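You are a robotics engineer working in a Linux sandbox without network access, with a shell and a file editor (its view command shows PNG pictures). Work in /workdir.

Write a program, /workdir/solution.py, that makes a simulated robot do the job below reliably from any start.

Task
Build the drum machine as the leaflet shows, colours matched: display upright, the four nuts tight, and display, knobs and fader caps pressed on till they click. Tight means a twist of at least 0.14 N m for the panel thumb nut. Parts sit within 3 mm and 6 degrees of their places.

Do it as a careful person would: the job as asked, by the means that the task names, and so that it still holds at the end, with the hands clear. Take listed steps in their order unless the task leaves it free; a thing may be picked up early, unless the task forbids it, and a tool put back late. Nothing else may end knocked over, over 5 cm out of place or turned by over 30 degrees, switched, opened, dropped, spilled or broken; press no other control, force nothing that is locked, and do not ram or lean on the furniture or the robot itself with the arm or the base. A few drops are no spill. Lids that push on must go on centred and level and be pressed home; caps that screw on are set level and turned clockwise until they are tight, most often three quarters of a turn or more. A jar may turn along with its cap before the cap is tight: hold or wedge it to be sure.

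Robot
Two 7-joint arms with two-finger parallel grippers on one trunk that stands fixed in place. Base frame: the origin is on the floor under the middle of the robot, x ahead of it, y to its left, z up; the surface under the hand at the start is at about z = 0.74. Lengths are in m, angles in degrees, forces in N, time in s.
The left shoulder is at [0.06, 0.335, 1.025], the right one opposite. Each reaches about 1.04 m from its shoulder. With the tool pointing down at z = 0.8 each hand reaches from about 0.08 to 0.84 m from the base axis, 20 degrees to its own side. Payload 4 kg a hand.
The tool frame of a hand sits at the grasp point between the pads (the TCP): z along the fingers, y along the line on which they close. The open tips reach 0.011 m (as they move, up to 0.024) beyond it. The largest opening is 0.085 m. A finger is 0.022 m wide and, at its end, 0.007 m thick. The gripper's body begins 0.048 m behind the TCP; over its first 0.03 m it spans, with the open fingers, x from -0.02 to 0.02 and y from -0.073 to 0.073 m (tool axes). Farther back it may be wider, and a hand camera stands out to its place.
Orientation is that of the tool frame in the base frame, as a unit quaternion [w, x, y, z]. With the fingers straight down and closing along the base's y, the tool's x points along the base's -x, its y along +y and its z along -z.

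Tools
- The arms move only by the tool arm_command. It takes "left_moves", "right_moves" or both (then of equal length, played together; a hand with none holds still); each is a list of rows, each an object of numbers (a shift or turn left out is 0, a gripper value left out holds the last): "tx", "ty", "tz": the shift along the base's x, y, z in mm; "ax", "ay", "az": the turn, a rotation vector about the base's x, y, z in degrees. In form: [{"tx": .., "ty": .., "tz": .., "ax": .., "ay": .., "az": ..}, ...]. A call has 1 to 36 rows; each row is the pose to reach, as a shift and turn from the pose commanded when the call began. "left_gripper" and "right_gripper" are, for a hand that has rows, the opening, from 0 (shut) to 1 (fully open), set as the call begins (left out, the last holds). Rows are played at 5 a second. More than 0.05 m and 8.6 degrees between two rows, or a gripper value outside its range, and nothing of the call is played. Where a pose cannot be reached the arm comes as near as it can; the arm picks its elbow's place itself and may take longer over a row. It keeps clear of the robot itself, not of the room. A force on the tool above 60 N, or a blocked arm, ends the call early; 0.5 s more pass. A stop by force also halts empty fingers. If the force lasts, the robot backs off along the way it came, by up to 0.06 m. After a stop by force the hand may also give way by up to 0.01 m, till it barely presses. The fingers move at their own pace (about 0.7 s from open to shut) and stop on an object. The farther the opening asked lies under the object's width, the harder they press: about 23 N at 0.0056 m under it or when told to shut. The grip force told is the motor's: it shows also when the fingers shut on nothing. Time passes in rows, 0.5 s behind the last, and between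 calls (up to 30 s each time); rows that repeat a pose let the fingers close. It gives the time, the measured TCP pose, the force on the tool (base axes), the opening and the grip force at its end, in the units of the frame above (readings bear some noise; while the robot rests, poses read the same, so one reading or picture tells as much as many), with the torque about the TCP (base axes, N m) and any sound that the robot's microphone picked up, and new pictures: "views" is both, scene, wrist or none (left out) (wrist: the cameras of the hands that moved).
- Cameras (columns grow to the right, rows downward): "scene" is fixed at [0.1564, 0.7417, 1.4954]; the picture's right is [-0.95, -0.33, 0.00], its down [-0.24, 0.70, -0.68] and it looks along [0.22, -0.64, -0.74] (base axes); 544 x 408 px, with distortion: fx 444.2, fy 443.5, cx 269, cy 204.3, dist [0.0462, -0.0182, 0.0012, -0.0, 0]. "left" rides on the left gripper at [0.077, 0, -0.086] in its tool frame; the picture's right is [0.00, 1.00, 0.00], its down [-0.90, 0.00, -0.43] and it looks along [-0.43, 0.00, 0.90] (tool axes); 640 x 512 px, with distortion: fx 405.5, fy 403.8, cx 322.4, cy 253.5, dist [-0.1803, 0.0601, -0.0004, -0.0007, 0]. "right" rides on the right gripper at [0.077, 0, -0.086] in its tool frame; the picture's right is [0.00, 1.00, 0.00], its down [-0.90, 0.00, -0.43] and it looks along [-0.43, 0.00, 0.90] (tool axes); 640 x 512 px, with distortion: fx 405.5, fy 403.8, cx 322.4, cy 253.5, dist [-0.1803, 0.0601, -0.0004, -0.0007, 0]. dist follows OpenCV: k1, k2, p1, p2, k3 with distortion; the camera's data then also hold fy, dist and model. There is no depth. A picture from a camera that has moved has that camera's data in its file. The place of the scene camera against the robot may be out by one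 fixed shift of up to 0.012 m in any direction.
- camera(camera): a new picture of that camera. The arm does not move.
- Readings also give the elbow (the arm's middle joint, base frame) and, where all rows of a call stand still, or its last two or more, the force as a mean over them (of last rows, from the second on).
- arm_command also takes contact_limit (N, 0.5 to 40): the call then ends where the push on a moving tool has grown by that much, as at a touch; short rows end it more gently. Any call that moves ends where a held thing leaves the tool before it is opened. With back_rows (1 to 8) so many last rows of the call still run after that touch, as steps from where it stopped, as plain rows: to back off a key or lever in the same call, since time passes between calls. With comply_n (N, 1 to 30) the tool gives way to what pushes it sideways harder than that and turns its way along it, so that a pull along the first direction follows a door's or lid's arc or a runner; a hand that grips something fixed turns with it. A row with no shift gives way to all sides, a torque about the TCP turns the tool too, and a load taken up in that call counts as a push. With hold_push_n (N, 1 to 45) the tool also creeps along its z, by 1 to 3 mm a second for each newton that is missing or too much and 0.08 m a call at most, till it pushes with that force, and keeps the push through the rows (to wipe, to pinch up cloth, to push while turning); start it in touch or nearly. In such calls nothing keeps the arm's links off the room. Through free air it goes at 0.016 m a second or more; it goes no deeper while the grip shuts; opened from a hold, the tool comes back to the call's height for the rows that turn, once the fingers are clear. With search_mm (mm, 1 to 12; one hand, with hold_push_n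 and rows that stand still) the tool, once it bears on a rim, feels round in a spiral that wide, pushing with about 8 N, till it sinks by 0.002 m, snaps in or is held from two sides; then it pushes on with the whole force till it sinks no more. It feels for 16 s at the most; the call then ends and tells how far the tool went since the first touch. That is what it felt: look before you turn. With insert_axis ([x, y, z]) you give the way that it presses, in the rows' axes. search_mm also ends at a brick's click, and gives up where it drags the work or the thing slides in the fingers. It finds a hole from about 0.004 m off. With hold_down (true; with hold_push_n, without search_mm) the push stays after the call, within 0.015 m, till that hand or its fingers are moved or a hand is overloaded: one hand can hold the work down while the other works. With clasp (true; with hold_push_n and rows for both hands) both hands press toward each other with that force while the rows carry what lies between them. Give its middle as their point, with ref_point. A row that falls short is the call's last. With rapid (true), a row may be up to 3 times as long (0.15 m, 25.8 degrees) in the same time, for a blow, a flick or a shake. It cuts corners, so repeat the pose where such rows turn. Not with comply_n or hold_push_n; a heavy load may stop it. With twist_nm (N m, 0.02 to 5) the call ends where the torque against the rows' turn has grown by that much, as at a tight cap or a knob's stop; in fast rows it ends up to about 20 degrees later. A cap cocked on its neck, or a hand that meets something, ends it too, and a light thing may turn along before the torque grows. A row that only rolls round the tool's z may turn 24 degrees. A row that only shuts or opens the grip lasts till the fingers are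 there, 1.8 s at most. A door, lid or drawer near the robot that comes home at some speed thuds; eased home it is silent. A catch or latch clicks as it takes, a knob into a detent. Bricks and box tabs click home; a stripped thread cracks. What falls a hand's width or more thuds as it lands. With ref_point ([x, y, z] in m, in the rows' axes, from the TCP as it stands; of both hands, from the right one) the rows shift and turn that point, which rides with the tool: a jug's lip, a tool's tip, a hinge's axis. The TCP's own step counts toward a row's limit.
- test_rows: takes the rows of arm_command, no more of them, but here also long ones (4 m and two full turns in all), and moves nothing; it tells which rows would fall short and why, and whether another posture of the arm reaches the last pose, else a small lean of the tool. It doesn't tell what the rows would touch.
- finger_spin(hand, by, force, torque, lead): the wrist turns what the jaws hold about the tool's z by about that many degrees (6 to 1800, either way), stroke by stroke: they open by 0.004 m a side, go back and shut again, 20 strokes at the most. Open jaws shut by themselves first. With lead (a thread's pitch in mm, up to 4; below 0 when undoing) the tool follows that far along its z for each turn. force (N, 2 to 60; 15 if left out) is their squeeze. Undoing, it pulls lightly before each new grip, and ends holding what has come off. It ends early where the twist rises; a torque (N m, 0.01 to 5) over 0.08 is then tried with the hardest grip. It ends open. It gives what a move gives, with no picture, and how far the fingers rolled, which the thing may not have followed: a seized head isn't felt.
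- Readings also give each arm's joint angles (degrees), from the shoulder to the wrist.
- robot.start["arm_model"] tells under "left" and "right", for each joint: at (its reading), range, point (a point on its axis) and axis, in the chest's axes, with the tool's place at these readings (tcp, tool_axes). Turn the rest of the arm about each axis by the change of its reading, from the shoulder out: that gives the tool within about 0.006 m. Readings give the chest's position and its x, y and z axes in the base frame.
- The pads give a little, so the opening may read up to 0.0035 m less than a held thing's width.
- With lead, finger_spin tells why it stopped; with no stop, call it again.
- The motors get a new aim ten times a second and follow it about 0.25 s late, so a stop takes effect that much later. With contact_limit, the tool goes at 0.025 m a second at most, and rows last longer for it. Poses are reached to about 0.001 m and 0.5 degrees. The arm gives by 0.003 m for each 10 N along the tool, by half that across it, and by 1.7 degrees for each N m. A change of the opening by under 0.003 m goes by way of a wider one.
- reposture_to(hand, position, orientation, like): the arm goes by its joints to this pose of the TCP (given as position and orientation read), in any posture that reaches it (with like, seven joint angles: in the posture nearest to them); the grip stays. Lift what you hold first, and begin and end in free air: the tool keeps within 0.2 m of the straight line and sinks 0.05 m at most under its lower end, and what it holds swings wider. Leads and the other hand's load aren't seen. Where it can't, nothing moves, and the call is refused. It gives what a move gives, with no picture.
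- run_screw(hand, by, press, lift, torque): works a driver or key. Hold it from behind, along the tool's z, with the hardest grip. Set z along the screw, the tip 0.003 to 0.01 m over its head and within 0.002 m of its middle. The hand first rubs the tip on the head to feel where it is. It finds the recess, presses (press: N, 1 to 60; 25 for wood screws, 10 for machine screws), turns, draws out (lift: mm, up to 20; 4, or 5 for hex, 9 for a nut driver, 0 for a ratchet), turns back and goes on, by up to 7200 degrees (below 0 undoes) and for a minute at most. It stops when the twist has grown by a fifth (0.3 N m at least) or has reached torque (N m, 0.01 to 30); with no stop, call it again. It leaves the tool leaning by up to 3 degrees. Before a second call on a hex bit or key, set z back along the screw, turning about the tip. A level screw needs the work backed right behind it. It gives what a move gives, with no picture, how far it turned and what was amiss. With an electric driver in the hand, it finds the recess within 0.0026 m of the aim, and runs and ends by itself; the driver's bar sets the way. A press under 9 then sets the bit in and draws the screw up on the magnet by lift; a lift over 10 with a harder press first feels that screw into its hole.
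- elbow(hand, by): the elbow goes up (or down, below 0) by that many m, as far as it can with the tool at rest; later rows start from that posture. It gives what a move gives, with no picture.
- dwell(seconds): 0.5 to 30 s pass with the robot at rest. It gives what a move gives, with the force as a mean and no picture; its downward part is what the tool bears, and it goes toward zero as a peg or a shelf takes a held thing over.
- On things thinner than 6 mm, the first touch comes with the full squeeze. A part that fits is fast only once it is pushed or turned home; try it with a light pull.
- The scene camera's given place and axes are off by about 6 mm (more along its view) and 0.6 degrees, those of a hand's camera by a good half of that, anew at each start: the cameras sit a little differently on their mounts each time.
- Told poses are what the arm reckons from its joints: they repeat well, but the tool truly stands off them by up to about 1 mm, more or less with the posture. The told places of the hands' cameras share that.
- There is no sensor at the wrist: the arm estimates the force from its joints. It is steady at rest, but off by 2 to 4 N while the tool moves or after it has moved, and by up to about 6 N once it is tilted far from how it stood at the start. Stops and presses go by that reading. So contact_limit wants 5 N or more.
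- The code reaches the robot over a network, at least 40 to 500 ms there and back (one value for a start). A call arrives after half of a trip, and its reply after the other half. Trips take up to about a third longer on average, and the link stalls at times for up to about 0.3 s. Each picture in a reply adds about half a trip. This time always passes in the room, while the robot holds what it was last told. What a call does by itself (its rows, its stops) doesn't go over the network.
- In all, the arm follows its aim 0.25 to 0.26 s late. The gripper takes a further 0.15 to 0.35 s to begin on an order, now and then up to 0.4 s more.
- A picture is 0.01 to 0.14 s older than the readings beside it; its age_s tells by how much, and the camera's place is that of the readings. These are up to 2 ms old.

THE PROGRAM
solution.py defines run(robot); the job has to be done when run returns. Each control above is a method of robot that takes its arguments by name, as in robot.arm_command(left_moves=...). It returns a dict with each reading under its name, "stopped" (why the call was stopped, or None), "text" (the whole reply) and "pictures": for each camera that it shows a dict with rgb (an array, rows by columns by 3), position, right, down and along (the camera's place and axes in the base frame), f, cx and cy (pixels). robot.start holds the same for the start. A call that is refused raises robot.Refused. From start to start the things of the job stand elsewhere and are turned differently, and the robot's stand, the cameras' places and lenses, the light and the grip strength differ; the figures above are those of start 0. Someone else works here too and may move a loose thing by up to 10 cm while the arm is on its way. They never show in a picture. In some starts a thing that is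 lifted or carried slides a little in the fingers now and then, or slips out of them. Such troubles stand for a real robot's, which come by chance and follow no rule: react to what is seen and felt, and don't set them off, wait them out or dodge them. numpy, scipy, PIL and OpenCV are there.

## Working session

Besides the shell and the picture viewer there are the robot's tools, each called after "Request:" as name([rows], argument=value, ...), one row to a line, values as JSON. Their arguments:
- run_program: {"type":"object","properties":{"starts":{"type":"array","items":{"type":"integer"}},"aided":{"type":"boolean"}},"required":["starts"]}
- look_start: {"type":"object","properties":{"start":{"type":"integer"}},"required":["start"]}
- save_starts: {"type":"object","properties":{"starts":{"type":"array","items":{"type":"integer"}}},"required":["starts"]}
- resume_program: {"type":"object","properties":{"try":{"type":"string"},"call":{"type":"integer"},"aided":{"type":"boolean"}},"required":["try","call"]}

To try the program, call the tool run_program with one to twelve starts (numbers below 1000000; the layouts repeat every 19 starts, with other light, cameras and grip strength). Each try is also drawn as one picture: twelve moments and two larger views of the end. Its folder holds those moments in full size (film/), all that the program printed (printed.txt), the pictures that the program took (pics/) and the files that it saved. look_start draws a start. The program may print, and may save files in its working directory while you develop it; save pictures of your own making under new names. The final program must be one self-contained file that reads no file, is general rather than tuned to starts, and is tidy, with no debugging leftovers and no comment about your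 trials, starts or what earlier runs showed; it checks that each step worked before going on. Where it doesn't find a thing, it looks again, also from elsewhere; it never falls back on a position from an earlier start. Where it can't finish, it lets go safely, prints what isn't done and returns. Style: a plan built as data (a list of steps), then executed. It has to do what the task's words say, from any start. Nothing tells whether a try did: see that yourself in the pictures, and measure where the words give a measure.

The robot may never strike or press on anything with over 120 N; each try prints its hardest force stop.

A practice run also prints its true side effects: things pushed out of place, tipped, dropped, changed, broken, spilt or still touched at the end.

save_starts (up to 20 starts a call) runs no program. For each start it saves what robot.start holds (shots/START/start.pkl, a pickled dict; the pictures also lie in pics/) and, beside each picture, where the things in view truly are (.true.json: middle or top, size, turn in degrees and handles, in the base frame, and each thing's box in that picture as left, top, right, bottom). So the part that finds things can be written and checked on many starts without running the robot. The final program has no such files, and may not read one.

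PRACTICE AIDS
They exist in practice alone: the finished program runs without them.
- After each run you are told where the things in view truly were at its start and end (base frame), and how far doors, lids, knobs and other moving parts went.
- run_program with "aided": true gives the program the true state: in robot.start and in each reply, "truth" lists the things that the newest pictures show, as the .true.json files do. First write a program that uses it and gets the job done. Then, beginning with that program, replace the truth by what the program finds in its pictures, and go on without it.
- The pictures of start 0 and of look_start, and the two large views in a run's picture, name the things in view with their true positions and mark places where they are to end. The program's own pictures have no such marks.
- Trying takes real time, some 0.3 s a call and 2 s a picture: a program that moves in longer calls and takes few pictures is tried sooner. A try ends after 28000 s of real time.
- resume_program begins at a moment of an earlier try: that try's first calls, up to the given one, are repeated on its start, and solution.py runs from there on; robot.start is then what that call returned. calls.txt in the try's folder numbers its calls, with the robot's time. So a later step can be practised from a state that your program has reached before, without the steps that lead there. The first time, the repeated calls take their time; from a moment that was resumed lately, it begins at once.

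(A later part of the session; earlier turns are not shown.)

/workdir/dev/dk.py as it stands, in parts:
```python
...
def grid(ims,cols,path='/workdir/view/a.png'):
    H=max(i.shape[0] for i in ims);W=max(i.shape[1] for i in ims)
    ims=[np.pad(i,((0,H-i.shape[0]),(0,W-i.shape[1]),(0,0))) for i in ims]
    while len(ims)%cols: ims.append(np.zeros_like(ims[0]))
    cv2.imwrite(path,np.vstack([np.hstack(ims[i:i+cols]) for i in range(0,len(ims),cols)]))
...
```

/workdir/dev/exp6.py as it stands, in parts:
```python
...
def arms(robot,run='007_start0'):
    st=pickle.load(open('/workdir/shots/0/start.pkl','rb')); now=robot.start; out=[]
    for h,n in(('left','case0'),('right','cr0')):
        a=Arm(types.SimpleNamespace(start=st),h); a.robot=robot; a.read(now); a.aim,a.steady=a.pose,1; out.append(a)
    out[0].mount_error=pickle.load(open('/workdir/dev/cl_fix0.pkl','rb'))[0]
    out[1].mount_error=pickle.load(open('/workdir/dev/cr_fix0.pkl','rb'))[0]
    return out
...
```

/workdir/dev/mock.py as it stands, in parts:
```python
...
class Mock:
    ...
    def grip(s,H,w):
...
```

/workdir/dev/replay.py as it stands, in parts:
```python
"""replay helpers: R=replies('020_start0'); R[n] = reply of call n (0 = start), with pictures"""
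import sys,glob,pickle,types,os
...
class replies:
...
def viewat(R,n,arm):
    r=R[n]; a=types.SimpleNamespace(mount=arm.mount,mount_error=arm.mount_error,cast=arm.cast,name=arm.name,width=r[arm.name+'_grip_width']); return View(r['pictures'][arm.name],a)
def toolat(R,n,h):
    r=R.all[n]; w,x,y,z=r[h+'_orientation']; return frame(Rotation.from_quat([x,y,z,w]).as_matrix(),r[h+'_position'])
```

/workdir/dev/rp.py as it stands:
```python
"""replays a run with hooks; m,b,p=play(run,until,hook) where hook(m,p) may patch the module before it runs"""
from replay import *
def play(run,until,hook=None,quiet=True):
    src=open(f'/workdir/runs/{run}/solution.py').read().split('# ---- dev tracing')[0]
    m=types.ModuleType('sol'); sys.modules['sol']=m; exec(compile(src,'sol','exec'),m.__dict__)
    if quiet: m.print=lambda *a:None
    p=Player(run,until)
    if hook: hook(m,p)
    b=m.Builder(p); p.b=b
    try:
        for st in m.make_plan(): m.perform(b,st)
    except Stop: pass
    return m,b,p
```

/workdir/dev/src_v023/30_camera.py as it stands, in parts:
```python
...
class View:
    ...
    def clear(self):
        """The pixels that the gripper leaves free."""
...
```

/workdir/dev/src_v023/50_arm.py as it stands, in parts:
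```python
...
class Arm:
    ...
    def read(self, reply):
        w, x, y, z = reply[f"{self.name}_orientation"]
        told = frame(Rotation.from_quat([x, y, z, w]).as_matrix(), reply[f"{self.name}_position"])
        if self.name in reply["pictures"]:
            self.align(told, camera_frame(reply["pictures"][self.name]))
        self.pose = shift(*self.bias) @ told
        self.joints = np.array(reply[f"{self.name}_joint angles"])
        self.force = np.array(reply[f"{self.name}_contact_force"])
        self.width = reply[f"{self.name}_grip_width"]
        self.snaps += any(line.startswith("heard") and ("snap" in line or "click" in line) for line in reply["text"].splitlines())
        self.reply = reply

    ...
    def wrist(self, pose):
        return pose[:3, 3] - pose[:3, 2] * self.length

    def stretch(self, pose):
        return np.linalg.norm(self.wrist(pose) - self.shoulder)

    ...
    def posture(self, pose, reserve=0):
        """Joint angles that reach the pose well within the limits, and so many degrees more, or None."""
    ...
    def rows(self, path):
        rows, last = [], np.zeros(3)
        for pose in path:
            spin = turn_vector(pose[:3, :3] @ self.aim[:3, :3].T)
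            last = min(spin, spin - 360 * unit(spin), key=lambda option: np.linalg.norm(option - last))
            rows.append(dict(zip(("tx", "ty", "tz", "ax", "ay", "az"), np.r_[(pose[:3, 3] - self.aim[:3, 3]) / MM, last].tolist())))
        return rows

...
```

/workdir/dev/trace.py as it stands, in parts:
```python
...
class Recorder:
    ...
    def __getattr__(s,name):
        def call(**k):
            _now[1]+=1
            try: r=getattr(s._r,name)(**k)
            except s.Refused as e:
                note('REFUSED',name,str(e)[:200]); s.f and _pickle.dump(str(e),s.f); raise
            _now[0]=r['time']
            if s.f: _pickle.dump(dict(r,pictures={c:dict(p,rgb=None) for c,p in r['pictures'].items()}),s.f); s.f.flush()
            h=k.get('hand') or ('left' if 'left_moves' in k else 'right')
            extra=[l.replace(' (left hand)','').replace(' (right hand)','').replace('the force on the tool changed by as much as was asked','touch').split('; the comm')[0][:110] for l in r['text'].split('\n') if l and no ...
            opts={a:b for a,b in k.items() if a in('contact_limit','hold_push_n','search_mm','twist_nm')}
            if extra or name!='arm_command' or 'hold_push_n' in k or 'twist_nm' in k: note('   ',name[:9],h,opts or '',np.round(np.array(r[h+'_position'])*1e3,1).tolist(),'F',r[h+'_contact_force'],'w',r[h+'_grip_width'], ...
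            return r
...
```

```bash
cd /workdir; n=$(grep -n "STEP fit the rear left nut" runs/023_start52/log.txt | cut -d: -f1); sed -n "$n,+175p" runs/023_start52/log.txt | cut -c1-200
```

```text
[452 #150] STEP fit the rear left nut
[468 #153]     seen 2v at [419, 153, 758]: 1.97 e0.79 yellow knob [420, 153, 758] t1 | 1.57 e0.82 yellow knob [420, 153, 756] t179
[478 #155]     seen 2v at [285, -199, 749]: 1.90 e0.75 yellow nut [285, -197, 746] t2 | 1.89 e0.75 yellow nut [285, -197, 746] t2
[478 #155]   plan yellow nut [285, -197, 746] t0: left seat cost0.0 w0.019/0.027 lean0
[481 #156]     confirm s0.80 [0.4, 0.2, -0.0] hd-1.0 t0.0
[486 #158]     grasped w0.0182
[488 #160]     arm_comma left  [339.7, -128.3, 850.6] F [1.1, 0.9, -0.8] w 0.0 ['stopped in row 7: the held thing left the tool']
[488 #160] !! SETBACK what the hand held has slipped out
[510 #167]     seen 2v at [304, 318, 749]: 1.91 e0.72 yellow nut [305, 317, 748] t22 | 1.78 e0.60 yellow nut [305, 317, 748] t20
[510 #167]   plan yellow nut [305, 317, 748] t22: right stage [368.0, 106.0, 749.2] hd-120.0 t0.0 cost1.2 w0.019/0.028 lean14
[524 #170]     confirm s0.70 [1.2, 0.0, -0.0] hd0.5 t0.2
[528 #172]     grasped w0.0182
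[535 #175]     reposture right  [370.5, 105.6, 912.5] F [-0.4, -0.4, 0.4] w 0.0182 []
[553 #181]     reposture right  [300.1, -579.1, 1030.3] F [-0.6, -0.3, -1.0] w 0.0277 []
[561 #183]     seen 2v at [368, 106, 756]: 1.91 e0.73 yellow nut [368, 107, 755] t2 | 1.88 e0.72 yellow nut [368, 107, 755] t2
[561 #183]   plan yellow nut [368, 107, 755] t0: left seat cost0.0 w0.019/0.027 lean0
[566 #184]     confirm s0.68 [-0.2, 0.3, -0.0] hd-2.8 t0.0
[570 #186]     grasped w0.0201
[574 #188]     in hand [-0.1, 0.1, 0.1] hd-0.0 t0.0
[574 #188]     confirm>deck s0.89 [-1.2, -0.7, -0.8] hd-0.6 t0.0
[579 #190]     arm_comma left {'hold_push_n': 10} [602.3, 201.4, 809.3] F [-2.0, 1.3, 9.9] w 0.0201 []
[587 #191]     arm_comma left {'hold_push_n': 10, 'search_mm': 3} [601.1, 201.8, 807.3] F [-0.7, 0.2, 0.5] w 0.0198 ['the left tool went since the first touch: [-0.001, 0.0004, -0.0021]', 'stopped in 
[587 #191]     lowered True [-0.3, 0.5, 2.7] hd-0.4 t2.1 F[-0.7, 0.2, 0.5]
[590 #193]     looks_seated>deck s0.83 [-0.2, 0.2, 0.1] hd0.0 t0.0
[590 #193]     looks_seated s0.80 [-1.4, -2.5, -3.3] hd1.3 t0.0
[594 #194]     confirm>deck s0.91 [-0.0, -0.1, 0.1] hd0.1 t0.0
[598 #196]     grasped w0.0182
[607 #200]     arm_comma left {'twist_nm': 0.35} [601.2, 201.2, 804.5] F [-2.2, -1.9, -0.6] w 0.0182 Tz -0.21 j7 99 []
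[618 #204]     arm_comma left {'twist_nm': 0.35} [601.7, 201.5, 804.3] F [-2.6, 0.1, -0.1] w 0.0182 Tz -0.18 j7 92 []
[629 #208]     arm_comma left {'twist_nm': 0.35} [602.0, 201.5, 804.3] F [-2.3, -0.3, 0.1] w 0.0198 Tz -0.11 j7 95 []
[640 #212]     arm_comma left {'twist_nm': 0.35} [602.2, 201.8, 804.4] F [-1.7, 0.3, -1.0] w 0.0201 Tz -0.34 j7 95 []
[651 #216]     arm_comma left {'twist_nm': 0.35} [601.4, 201.2, 804.1] F [-3.2, -1.3, -1.0] w 0.0182 Tz -0.16 j7 92 []
[662 #220]     arm_comma left {'twist_nm': 0.35} [602.0, 201.6, 803.7] F [-4.5, 0.2, 0.9] w 0.0182 Tz -0.14 j7 97 []
[674 #224]     arm_comma left {'twist_nm': 0.35} [601.9, 202.3, 803.4] F [-2.6, 0.3, -0.3] w 0.0182 Tz 0.01 j7 96 []
[716 #226]     finger_sp left  [602.5, 201.9, 802.3] F [0.2, 1.7, 0.0] w 0.0285 ['fingers rolled: 354.0', 'strokes: 4', 'stopped: the twist at the wrist rose to the torque asked for']
[719 #228] STEP fit the front left nut
[730 #230]     seen 2v at [282, -197, 749]: 1.61 e0.70 yellow nut [282, -198, 748] t50 | 1.16 e0.42 yellow nut [282, -197, 747] t20
[730 #230]   plan yellow nut [282, -198, 749] t50: left stage [360.0, -66.0, 751.3] hd-30.0 t0.0 cost0.4 w0.019/0.028 lean20
[736 #231]     confirm s0.68 [0.2, -0.4, 0.5] hd-0.8 t0.9
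[740 #233]     grasped w0.0182
[748 #236]     reposture left  [365.2, -58.3, 912.3] F [-1.6, 1.5, -1.8] w 0.0182 []
[762 #242]     seen 2v at [360, -66, 758]: 1.87 e0.75 yellow nut [360, -66, 755] t3 | 1.80 e0.67 yellow nut [360, -66, 754] t5
[762 #242]   plan yellow nut [360, -66, 755] t0: left seat cost0.1 w0.019/0.027 lean0
[766 #243]     confirm s0.66 [0.2, 0.4, -0.0] hd5.4 t0.0
[770 #245]     grasped w0.0186
[775 #247]     in hand [-0.0, -0.2, -0.1] hd0.0 t0.0
[775 #247]     confirm>deck s0.87 [0.4, 0.3, -0.1] hd-0.1 t0.0
[780 #249]     arm_comma left {'hold_push_n': 10} [458.5, 202.1, 809.7] F [-2.3, 1.6, 9.6] w 0.0182 []
[796 #250]     arm_comma left {'hold_push_n': 10, 'search_mm': 3} [458.5, 202.0, 808.2] F [-5.4, 4.1, 8.8] w 0.0182 ['the left tool went since the first touch: [0.0, -0.0001, -0.0013]']
[796 #250]     lowered True [-0.8, -0.1, 3.6] hd-0.7 t0.2 F[-5.4, 4.1, 8.8]
[800 #252]     looks_seated>deck s0.87 [-0.1, -0.2, 0.0] hd-0.0 t0.0
[800 #252]     looks_seated s0.79 [0.6, -2.5, -1.9] hd-3.1 t0.0
[800 #252]     does not look seated
[809 #254]     study>deck s0.71 [0.1, -0.0, -0.1] hd-0.0 t0.0
[809 #254]     seen 2v at [459, 203, 784]: 1.52 e0.41 yellow knob [457, 203, 787] t172 | 1.52 e0.69 yellow nut [458, 202, 789] t3
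[813 #255]     study>deck s0.77 [0.0, -0.1, 0.1] hd-0.0 t0.0
[813 #255]     seen 3v at [459, 203, 784]: 1.52 e0.41 yellow knob [458, 202, 787] t171 | 1.50 e0.39 yellow knob [458, 202, 787] t174
[822 #257]     seen 2v at [306, 197, 749]: 1.94 e0.79 yellow nut [305, 194, 749] t50 | 1.93 e0.79 yellow nut [305, 194, 749] t50
[822 #257]   removal yellow knob [458, 202, 788] t171: [396.0, 66.0, 767.3] hd180.0 t180.0
[826 #258]     confirm s0.44 [-0.1, 0.1, 0.0] hd-4.5 t0.7
[833 #262] !! SETBACK the grip did not take
[840 #264]     study>deck s0.73 [0.1, 0.1, 0.2] hd0.1 t0.0
[840 #264]     seen 2v at [458, 202, 788]: 1.58 e0.44 yellow knob [458, 203, 788] t171 | 1.51 e0.69 yellow nut [458, 202, 789] t4
[845 #265]     study>deck s0.78 [-0.1, 0.1, -0.3] hd-0.0 t0.0
[845 #265]     seen 3v at [458, 202, 788]: 1.48 e0.40 yellow knob [458, 203, 787] t174 | 1.47 e0.65 yellow nut [458, 202, 789] t2
[845 #265]   removal yellow knob [458, 203, 787] t174: [396.0, 66.0, 767.3] hd90.0 t180.0
[856 #267]     reposture left  [300.8, 579.2, 1029.9] F [-0.8, 1.6, -0.4] w 0.0847 []
[863 #268]     confirm s0.34 [1.4, -0.9, -0.1] hd12.5 t1.4
[867 #270]     grasped w0.0182
[877 #275]   plan yellow nut [305, 194, 749] t50: right stage [356.0, 106.0, 749.2] hd-150.0 t0.0 cost0.6 w0.019/0.028 lean20
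[881 #276]     confirm s0.60 [0.6, -0.4, 0.5] hd1.5 t1.9
[885 #278]     grasped w0.0182
[892 #281]     reposture right  [361.6, 97.6, 911.8] F [-0.2, -1.3, 1.0] w 0.0182 []
[906 #287]     seen 2v at [356, 106, 756]: 1.78 e0.66 yellow nut [356, 105, 755] t2 | 1.20 e0.37 yellow nut [357, 105, 759] t178
[906 #287]   plan yellow nut [356, 105, 755] t0: right seat cost0.0 w0.019/0.027 lean0
[911 #288]     confirm s0.68 [-0.0, -0.4, -0.0] hd-2.7 t0.0
[915 #290]     grasped w0.0186
[919 #292]     in hand [0.1, 0.0, -2.0] hd-0.0 t0.0
[919 #292]     confirm>deck s0.58 [-0.5, 0.3, 1.6] hd0.5 t0.0
[922 #293]     arm_comma right {'contact_limit': 9} [458.4, 204.5, 818.8] F [-0.4, -1.8, 0.9] w 0.0182 ['stopped in row 9: touch']
[923 #294]     lowered True [-0.6, -1.7, 6.4] hd0.2 t0.3 F[-0.2, -5.0, 4.4]
[927 #296]     looks_seated>deck s0.72 [0.6, 0.8, -0.9] hd0.3 t0.0
[927 #296]     looks_seated s0.81 [2.9, 0.5, -2.5] hd-3.1 t0.0
[927 #296]     does not look seated
[934 #298]     study>deck s0.83 [0.5, -0.0, 0.0] hd0.0 t0.0
[934 #298]     seen 2v at [458, 203, 785]: 1.62 e0.51 yellow knob [457, 201, 788] t171 | 1.61 e0.49 yellow knob [457, 200, 788] t168
[938 #299]     study>deck s0.82 [-0.1, -0.0, 0.0] hd0.0 t0.0
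[938 #299]     seen 3v at [458, 203, 785]: 1.58 e0.48 yellow knob [457, 202, 789] t170 | 1.56 e0.46 yellow knob [458, 200, 788] t171
[948 #301]     seen 2v at [396, 67, 758]: 1.76 e0.61 yellow nut [396, 66, 755] t3 | 1.69 e0.54 yellow nut [396, 66, 755] t5
[948 #301]   removal yellow knob [457, 202, 789] t170: [400.0, 10.0, 767.3] hd0.0 t180.0
[952 #302]     confirm s0.33 [0.1, 0.4, 0.1] hd-13.9 t2.5
[956 #304]     grasped w0.0182
[959 #306]     arm_comma right  [417.9, 58.3, 856.7] F [0.0, -0.9, -0.4] w 0.0 ['stopped in row 8: the held thing left the tool']
[959 #306] !! SETBACK what the hand held has slipped out
[972 #311]   plan yellow nut [396, 66, 755] t0: right seat cost0.0 w0.019/0.027 lean0
[977 #312]     confirm s0.19 [0.2, -0.9, -0.0] hd-0.3 t0.0
[977 #312] !! SETBACK the nut is not where it was
[986 #314]     seen 2v at [396, 66, 755]: 1.40 e0.44 yellow nut [396, 64, 755] t2 | 1.37 e0.42 yellow nut [396, 65, 755] t3
[986 #314]   removal yellow nut [396, 64, 755] t0: none
[986 #314]   plan yellow nut [396, 64, 755] t0: none
[999 #316]     seen 2v at [418, 70, 758]: 0.85 e0.22 orange pad [436, 60, 777] t122 | 0.83 e0.18 orange pad [437, 63, 778] t50
[1003 #317]     seen 3v at [418, 70, 758]: 0.80 e0.17 orange pad [437, 61, 775] t79 | 0.77 e0.16 orange pad [439, 62, 774] t98
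[1003 #317]   removal yellow nut [396, 64, 755] t0: none
[1003 #317]   plan yellow nut [396, 64, 755] t0: none
[1015 #319]     reposture right  [426.0, 63.2, 911.1] F [0.7, -2.1, -1.9] w 0.0851 []
[1021 #321]     seen 2v at [426, 62, 758]: 1.13 e0.16 orange pad [441, 64, 785] t54 | 1.08 e0.14 orange pad [441, 63, 789] t22
[1026 #322]     seen 3v at [426, 62, 758]: 1.17 e0.17 orange pad [441, 64, 786] t85 | 1.10 e0.17 orange pad [441, 63, 782] t48
[1026 #322]   plan yellow nut [396, 64, 755] t0: right stage [380.0, -30.0, 749.2] hd0.0 t0.0 cost1.6 w0.019/0.024 lean15
[1030 #323]     confirm s0.76 [0.2, 0.2, -0.0] hd2.1 t0.0
[1034 #325]     grasped w0.0201
[1040 #328]     reposture right  [368.2, -28.9, 912.7] F [0.4, -1.0, -1.0] w 0.0201 []
[1054 #334]     seen 2v at [380, -30, 756]: 1.78 e0.62 yellow nut [380, -30, 756] t3 | 1.77 e0.61 yellow nut [380, -30, 755] t4
[1054 #334]   plan yellow nut [380, -30, 756] t0: right seat cost0.0 w0.019/0.027 lean0
[1059 #335]     confirm s0.72 [-0.5, 0.4, -0.0] hd-1.6 t0.0
[1063 #337]     grasped w0.0201
[1067 #339]     in hand [-0.0, -0.2, 0.1] hd0.0 t0.0
[1067 #339]     confirm>deck s0.06 [1.8, 1.9, -2.1] hd2.1 t0.0
[1088 #347]     measure>deck s0.09 [-0.7, 2.4, 6.2] hd-0.8 t0.0
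[1112 #353]     reposture right  [299.9, -578.8, 1030.0] F [0.6, -0.6, -0.8] w 0.0851 []
[1145 #361]     measure>deck s0.41 [1.9, -0.7, 0.2] hd0.7 t0.0
[1145 #361] !! SETBACK the panel is not where it was
[1152 #363]     seen 2v at [380, -30, 755]: 1.80 e0.64 yellow nut [379, -30, 755] t3 | 1.68 e0.50 yellow nut [379, -30, 755] t10
[1160 #365]     study>deck s0.45 [0.9, 0.3, 2.6] hd-0.5 t0.0
[1160 #365]     seen 2v at [385, 136, 758]: 0.44 e0.15 yellow knob [380, 134, 774] t23 | 0.36 e0.21 yellow knob [379, 134, 772] t156
[1164 #366]     study>deck s0.49 [-1.0, 0.0, 3.1] hd0.2 t0.0
[1164 #366]     seen 3v at [385, 136, 758]: 
[1170 #368]     reposture right  [397.4, 132.0, 924.2] F [-1.7, -0.7, -2.3] w 0.0851 []
[1176 #370]     study>deck s0.55 [0.1, 0.3, 0.3] hd0.3 t0.0
[1176 #370]     seen 2v at [397, 131, 800]: 1.42 e0.64 yellow nut [397, 133, 805] t7 | 1.39 e0.37 yellow knob [396, 132, 804] t165
[1180 #371]     study>deck s0.51 [-0.0, -0.1, -0.0] hd-0.0 t0.0
[1180 #371]     seen 3v at [397, 131, 800]: 1.47 e0.66 yellow nut [397, 133, 805] t4 | 1.43 e0.61 yellow nut [397, 133, 805] t5
[1190 #373]     study>deck s0.40 [0.2, 0.6, -0.5] hd0.5 t0.0
[1190 #373]     seen 2v at [422, 103, 758]: 
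[1200 #376]   removal yellow knob [420, 153, 758] t0: none
[1200 #376]   plan yellow nut [397, 133, 805] t0: right seat cost0.1 w0.019/0.027 lean0
[1209 #377]     confirm s0.68 [0.2, -0.3, -0.0] hd-0.1 t0.0
[1213 #379]     grasped w0.0201
[1217 #381]     in hand [0.0, 0.1, -4.2] hd0.0 t0.0
[1217 #381]     confirm>deck s0.26 [-1.4, -1.6, 4.8] hd-0.5 t0.0
[1222 #384]     arm_comma right {'contact_limit': 9} [364.2, 54.2, 816.2] F [4.9, -1.2, -5.4] w 0.0186 ['stopped in row 3: touch']
[1223 #385]     arm_comma right {'contact_limit': 9} [363.5, 54.1, 814.0] F [1.5, -1.9, -2.9] w 0.0186 ['stopped in row 3: touch']
[1237 #390]     measure>deck s0.08 [-0.3, -1.3, -3.0] hd0.0 t0.0
[1260 #396]     reposture right  [300.6, -579.0, 1029.7] F [1.3, -1.2, -0.5] w 0.0847 []
[1292 #404]     measure>deck s0.51 [-0.6, 0.6, 0.0] hd0.1 t0.0
[1292 #404] !! SETBACK the panel is not where it was
[1300 #406]     study>deck s0.36 [-0.1, 0.5, -1.8] hd-0.1 t0.0
[1300 #406]     seen 2v at [364, 50, 755]: 
[1304 #407]     study>deck s0.38 [-0.4, 0.7, -1.8] hd0.2 t0.0
[1304 #407]     seen 3v at [364, 50, 755]: 
[1315 #410]   plan yellow nut [379, -30, 755] t0: right seat cost0.2 w0.019/0.027 lean0
[1321 #411]     confirm s0.61 [0.1, -0.3, -0.0] hd1.5 t0.0
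[1325 #413]     grasped w0.0182
[1329 #415]     in hand [-0.1, 0.2, -0.1] hd-0.0 t0.0
[1329 #415]     confirm>deck s0.44 [-1.2, 0.6, -0.7] hd-0.3 t0.0
[1331 #416]     arm_comma right {'contact_limit': 9} [360.9, 56.0, 822.8] F [1.0, 0.3, 0.2] w 0.0182 ['stopped in row 10: touch']
[1333 #417]     arm_comma right {'contact_limit': 9} [361.2, 56.4, 822.6] F [1.6, -0.5, -1.4] w 0.0182 ['stopped in row 3: touch']
[1335 #418]     arm_comma right {'hold_push_n': 10} [361.1, 56.8, 822.3] F [-0.9, -3.1, 10.0] w 0.0182 []
[1352 #419]     arm_comma right {'hold_push_n': 10, 'search_mm': 3} [360.1, 62.4, 821.8] F [-3.4, -3.6, 6.7] w 0.0182 ['the right tool went since the first touch: [-0.0009, 0.0059, -0.0004]']
[1352 #419]     lowered False [-0.5, 6.5, 11.0] hd-0.4 t0.3 F[-3.4, -3.6, 6.7]
[1354 #420]     in hand [-0.2, 0.0, 0.0] hd-0.0 t0.0
[1354 #420]     confirm>deck s0.51 [0.3, -0.2, -2.0] hd0.0 t0.0
[1357 #421]     arm_comma right {'contact_limit': 9} [361.8, 55.3, 822.3] F [1.0, -1.6, 1.2] w 0.0182 ['stopped in row 8: touch']
[1358 #422]     arm_comma right {'contact_limit': 9} [361.7, 55.2, 822.4] F [1.8, -1.3, 0.9] w 0.0182 ['stopped in row 3: touch']
[1360 #423]     arm_comma right {'hold_push_n': 10} [361.8, 55.6, 822.2] F [0.7, -2.8, 9.7] w 0.0182 []
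[1377 #424]     arm_comma right {'hold_push_n': 10, 'search_mm': 3} [361.3, 61.3, 821.8] F [-1.3, -3.8, 6.6] w 0.0182 ['the right tool went since the first touch: [-0.0006, 0.0058, -0.0004]']
[1377 #424]     lowered False [0.7, 5.9, 13.0] hd-0.5 t0.3 F[-1.3, -3.8, 6.6]
[1377 #424] !! SETBACK the nut does not go into its place
[1393 #431]     study>deck s0.45 [0.1, 0.5, -0.2] hd0.2 t0.0
[1393 #431]     seen 2v at [361, 55, 788]: 1.66 e0.67 yellow nut [361, 54, 790] t3 | 1.65 e0.56 yellow nut [361, 54, 791] t11
[1397 #432]     confirm>deck s0.47 [-0.7, -0.4, 1.4] hd0.2 t0.0
[1401 #434]     grasped w0.0201
[1413 #438]     arm_comma right {'twist_nm': 0.35} [361.8, 55.0, 809.6] F [5.3, -3.0, 0.3] w 0.0182 Tz 0.01 j7 -72 []
[1424 #442]     arm_comma right {'twist_nm': 0.35} [361.2, 55.4, 809.5] F [4.3, 0.1, -2.7] w 0.0182 Tz 0.27 j7 -81 []
[1434 #446]     arm_comma right {'twist_nm': 0.35} [361.1, 55.1, 809.8] F [2.3, -1.0, 0.5] w 0.0201 Tz -0.01 j7 -76 []
[1445 #450]     arm_comma right {'twist_nm': 0.35} [360.8, 55.4, 809.6] F [1.8, 0.5, 0.4] w 0.0182 Tz 0.21 j7 -89 []
[1457 #454]     arm_comma right {'twist_nm': 0.35} [361.0, 55.2, 810.1] F [1.0, -0.9, -2.3] w 0.0198 Tz 0.11 j7 -76 []
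```

```bash
cd /workdir/dev; cat > t_a.py <<'E'
from replay import *
R=replies('023_start52')
for n in list(range(268,273))+list(range(292,312)):
    r=R.all[n]
    if isinstance(r,str): print(n,r); continue
    h='right'; print(n,r['time'],np.round(np.array(r[h+'_position'])*1e3,1),'w',r[h+'_grip_width'],'F',r[h+'_contact_force'],'T',r[h+'_ft_torque'],r['stopped'],list(r['pictures']),[l for l in r['text'].split('\n') if l.startswith('heard')])
ims=[]
for n in (252,253,292,296,297,298,302,308,309,310,311,312):
    r=R[n]
    for h in r['pictures']:
        im=r['pictures'][h]['rgb'][:,:,::-1].copy(); cv2.putText(im,f'{n} {h}',(10,30),0,1,(255,255,255),2); ims.append(im)
grid(ims,3)
E
python3 t_a.py 2>&1 | tail -40
```

```text
268 863.0 [465.2 200.3 856.1] w 0.0255 F [-0.1, -0.7, -1.4] T [0.17, -0.07, 0.07] None ['right'] []
269 866.2 [460.1 200.4 805.9] w 0.0255 F [0.4, 0.1, -0.2] T [0.14, -0.01, 0.01] None [] []
270 867.4 [460.4 200.7 806.3] w 0.0182 F [2.0, 0.0, -0.1] T [0.3, -0.04, 0.01] None [] []
271 868.6 [460.  201.  821.9] w 0.0182 F [2.4, -1.7, -0.3] T [0.3, 0.36, 0.01] None [] []
272 871.6 [396.1  67.1 809.6] w 0.0182 F [1.8, -1.1, -1.6] T [0.27, 0.18, 0.04] None [] []
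292 919.1 [458.3 204.  836.1] w 0.0182 F [-0.1, -1.5, -0.6] T [0.2, 0.06, -0.04] None ['right'] []
293 921.9 [458.4 204.5 818.8] w 0.0182 F [-0.4, -1.8, 0.9] T [0.36, -0.1, 0.22] stopped in row 9 (right hand): the force on the tool changed by as much as was asked; the commanded pose now lies on the row's line, as far along as the tool got [] []
294 923.1 [457.6 202.2 812.5] w 0.0182 F [-0.2, -5.0, 4.4] T [0.26, 0.07, 0.05] None [] []
295 925.1 [457.6 202.2 812.5] w 0.0236 F [1.3, 1.0, -1.4] T [-0.15, -0.09, 0.18] None [] []
296 926.7 [458.2 203.3 860.5] w 0.0239 F [1.0, -1.3, 0.0] T [0.32, 0.17, 0.08] None ['right'] []
297 930.1 [457.8 203.7 854.7] w 0.0851 F [0.9, -1.0, -0.1] T [0.07, 0.15, 0.15] None ['right'] []
298 934.2 [457.8 203.6 854.9] w 0.0851 F [0.4, -2.0, 1.5] T [0.6, -0.04, 0.05] None ['right'] []
299 938.3 [458.3 204.3 855.3] w 0.0851 F [-1.7, -1.0, -0.4] T [0.43, -0.24, 0.03] None ['right'] []
300 944.3 [395.5  67.4 812.5] w 0.0851 F [0.1, 0.8, 0.1] T [0.12, 0.03, 0.11] None ['right'] []
301 948.4 [396.4  67.8 812.5] w 0.0851 F [1.0, 0.1, -1.6] T [-0.02, -0.01, 0.16] None ['right'] []
302 952.2 [458.3 199.6 858. ] w 0.0251 F [0.2, -0.3, -1.1] T [0.15, -0.06, -0.09] None ['right'] []
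303 955.1 [457.2 202.  807.7] w 0.0251 F [0.6, -0.9, -0.1] T [0.28, -0.23, -0.03] None [] []
304 956.3 [457.4 202.  807.7] w 0.0182 F [1.1, -1.8, -0.1] T [0.47, -0.19, 0.09] None [] []
305 957.4 [458.1 200.  818.4] w 0.0182 F [1.3, -3.0, -8.8] T [0.19, 0.02, 0.17] None [] []
306 959.4 [417.9  58.3 856.7] w 0.0 F [0.0, -0.9, -0.4] T [0.23, -0.11, 0.15] stopped in row 8 (right hand): the held thing left the tool; the commanded pose is now the measured one [] []
307 960.2 [417.2  58.5 855.9] w 0.0 F [1.1, -0.6, -0.2] T [0.14, 0.04, 0.09] None [] []
308 961.4 [417.2  57.6 916.1] w 0.0 F [0.0, 0.5, 0.6] T [0.15, -0.07, 0.12] None [] []
309 965.2 [418.1  56.7 979.8] w 0.0851 F [2.2, -0.4, -2.2] T [0.2, 0.28, -0.01] None ['right'] []
310 968.5 [417.7  57.2 980. ] w 0.0851 F [0.2, -0.3, -1.8] T [0.26, -0.06, 0.24] None ['right'] []
311 971.8 [417.5  57.6 980.3] w 0.0851 F [0.9, -0.2, -0.9] T [0.06, 0.02, 0.04] None ['right'] []
```

View /workdir/view/a.png

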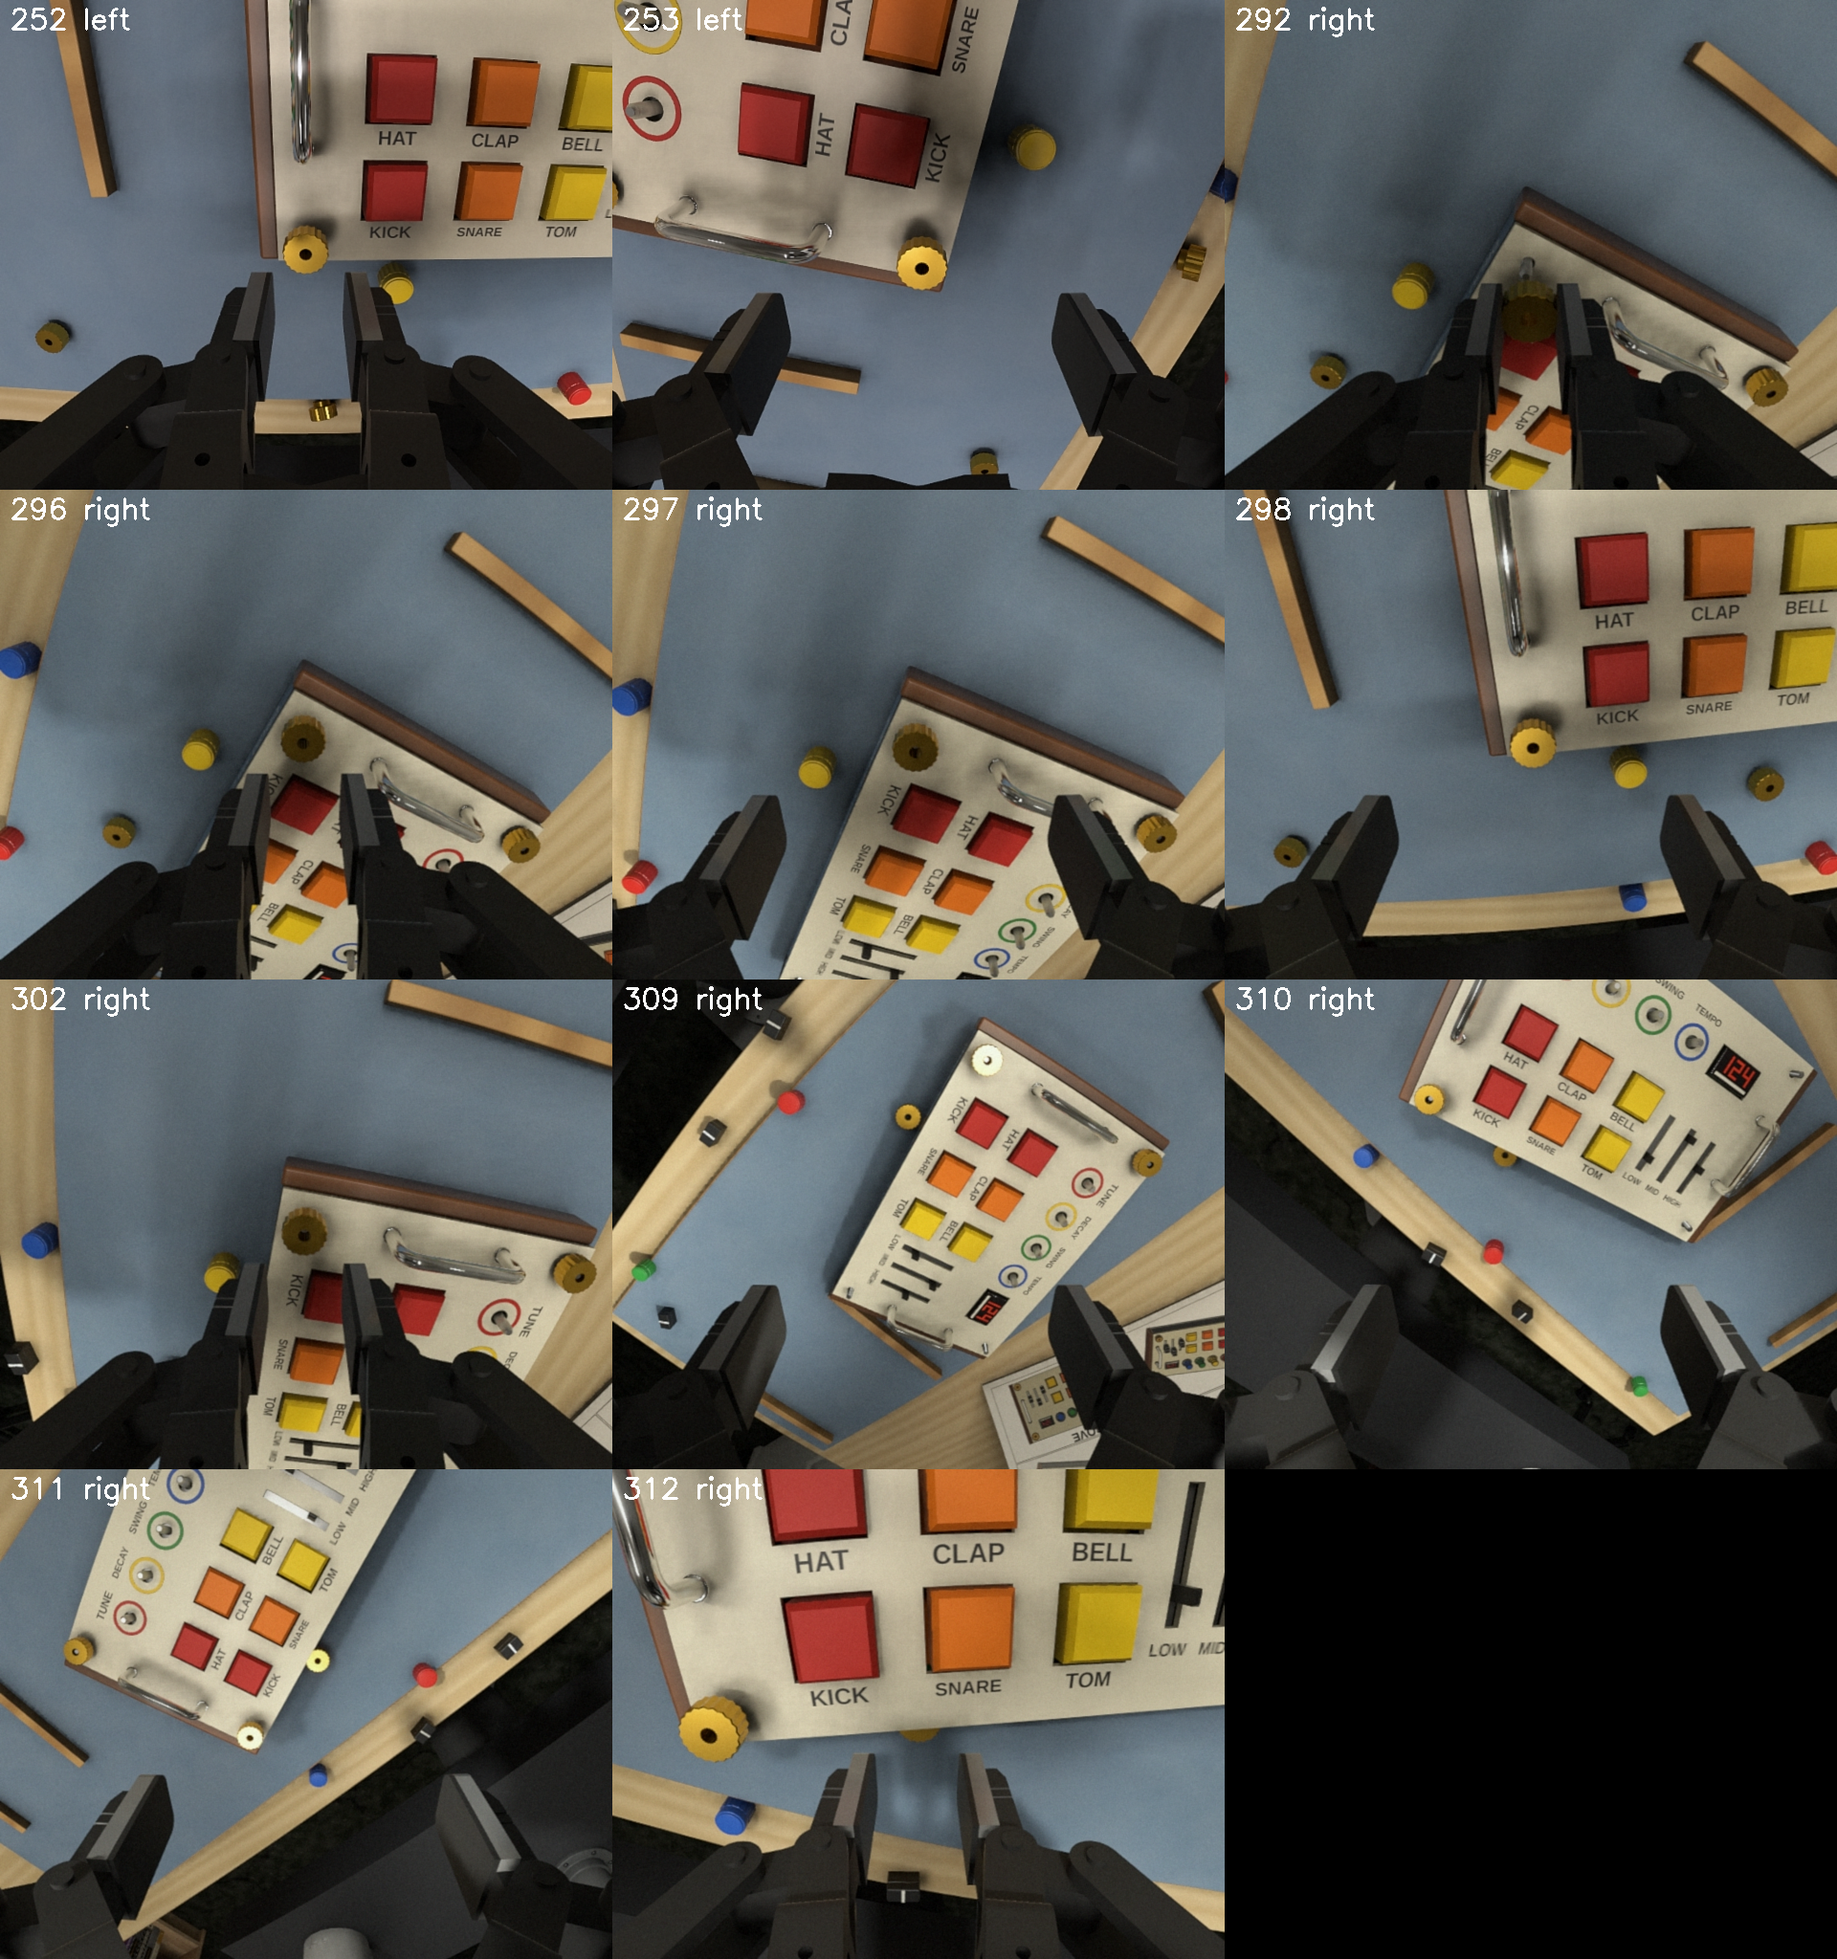

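```bash
cd /workdir/dev; cat > t_a.py <<'E'
from rp import *
m,b,p=play('023_start55',462)
R=p.R; h='left'
for n in range(456,462):
    r=R.all[n]; name,k=p.sent[n]
    if isinstance(r,str): print(n,name,k,r); continue
    T=toolat(R,n,h); rows=k.get(h+'_moves')
    print(n,name,len(rows),{a:round(v,1) for a,v in rows[-1].items()},np.round(T[:3,3]*1e3,1),'z',np.round(T[:3,2],2),'x',np.round(T[:3,0],2),'J',r[h+'_joint angles'],r['stopped'])
    print('   ',[l for l in r['text'].split('\n') if l and not l.startswith(('left','right','chest','time','picture'))])
a=b.rig.arms[0]; print(a.limits.tolist()); mv=b.hands.held; T=mv.goal@mv.grip.pose; print(np.round(T,3), a.barred); a.barred.clear(); print(a.posture(T), a.wrist(T), a.stretch(T))
print('right',R.all[460]['right_position'],R.all[460]['right_elbow'])
E
python3 t_a.py 2>&1 | tail -40
```

```text
456 arm_command 25 {'tx': -26.0, 'ty': -43.2, 'tz': 1.4, 'ax': 1.4, 'ay': -51.1, 'az': 109.3} [338.7 -93.3 811.5] z [ 0.35  0.59 -0.73] x [0.38 0.62 0.68] J [102.0, 92.2, 99.5, 64.7, -52.5, 100.7, -89.5] None
    []
457 arm_command 11 {'tx': 17.7, 'ty': 29.7, 'tz': -36.5, 'ax': -0.0, 'ay': -0.0, 'az': -0.3} [356.5 -63.4 775.2] z [ 0.35  0.59 -0.73] x [0.38 0.62 0.69] J [102.6, 96.0, 98.3, 71.5, -54.8, 95.1, -86.3] None
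    []
458 arm_command 1 {'tx': 0.0, 'ty': 0.0, 'tz': 0.0, 'ax': 0.0, 'ay': 0.0, 'az': 0.0} [356.5 -63.6 775.5] z [ 0.35  0.59 -0.73] x [0.38 0.62 0.69] J [102.6, 96.0, 98.3, 71.5, -54.8, 95.1, -86.3] None
    []
459 arm_command 2 {'tx': 0.0, 'ty': 0.0, 'tz': 15.0, 'ax': 0.0, 'ay': 0.0, 'az': 0.0} [356.6 -63.7 790. ] z [ 0.35  0.59 -0.73] x [0.38 0.62 0.69] J [102.5, 94.6, 98.7, 71.6, -53.7, 95.5, -85.6] None
    []
460 arm_command 4 {'tx': 0.0, 'ty': 0.0, 'tz': 121.7, 'ax': 0.0, 'ay': 0.0, 'az': 0.0} [357.2 -63.8 912.5] z [ 0.35  0.59 -0.73] x [0.38 0.62 0.69] J [101.3, 84.6, 104.9, 68.5, -45.8, 102.4, -79.5] None
    []
461 reposture_to {'hand': 'left', 'position': [0.36296579908562804, -0.05922644920412123, 0.9114047466547035], 'orientation': [np.float64(0.3314135740353777), np.float64(-0.46193976625529953), np.float64(0.8001031451916375), np.float64(0.1913417161821899)], 'like': [65.8709235485226, 62.11521376957192, -11.76138175282313, 68.33548173449704, 40.48405660913399, 88.4853311076212, 29.91227562853995]} it found no way there; nothing moved
[[-175.0, 175.0], [-126.0, 126.0], [-175.0, 175.0], [2.0, 145.0], [-175.0, 175.0], [-117.0, 117.0], [-175.0, 175.0]]
[[-0.354 -0.866  0.354  0.362]
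 [-0.612  0.5    0.612 -0.059]
 [-0.707  0.    -0.707  0.774]
 [ 0.     0.     0.     1.   ]] [array([ 0.25280958, -0.24844387,  1.02523033])]
[ 66.06412797  65.17753252 -11.36641024  68.11498081  40.85348149
  86.05602575  28.4191223 ] [ 0.25280958 -0.24844387  0.99323033] 0.6154442997594477
right [0.2998, -0.579, 1.0304] [0.1029, -0.3562, 1.443]
```

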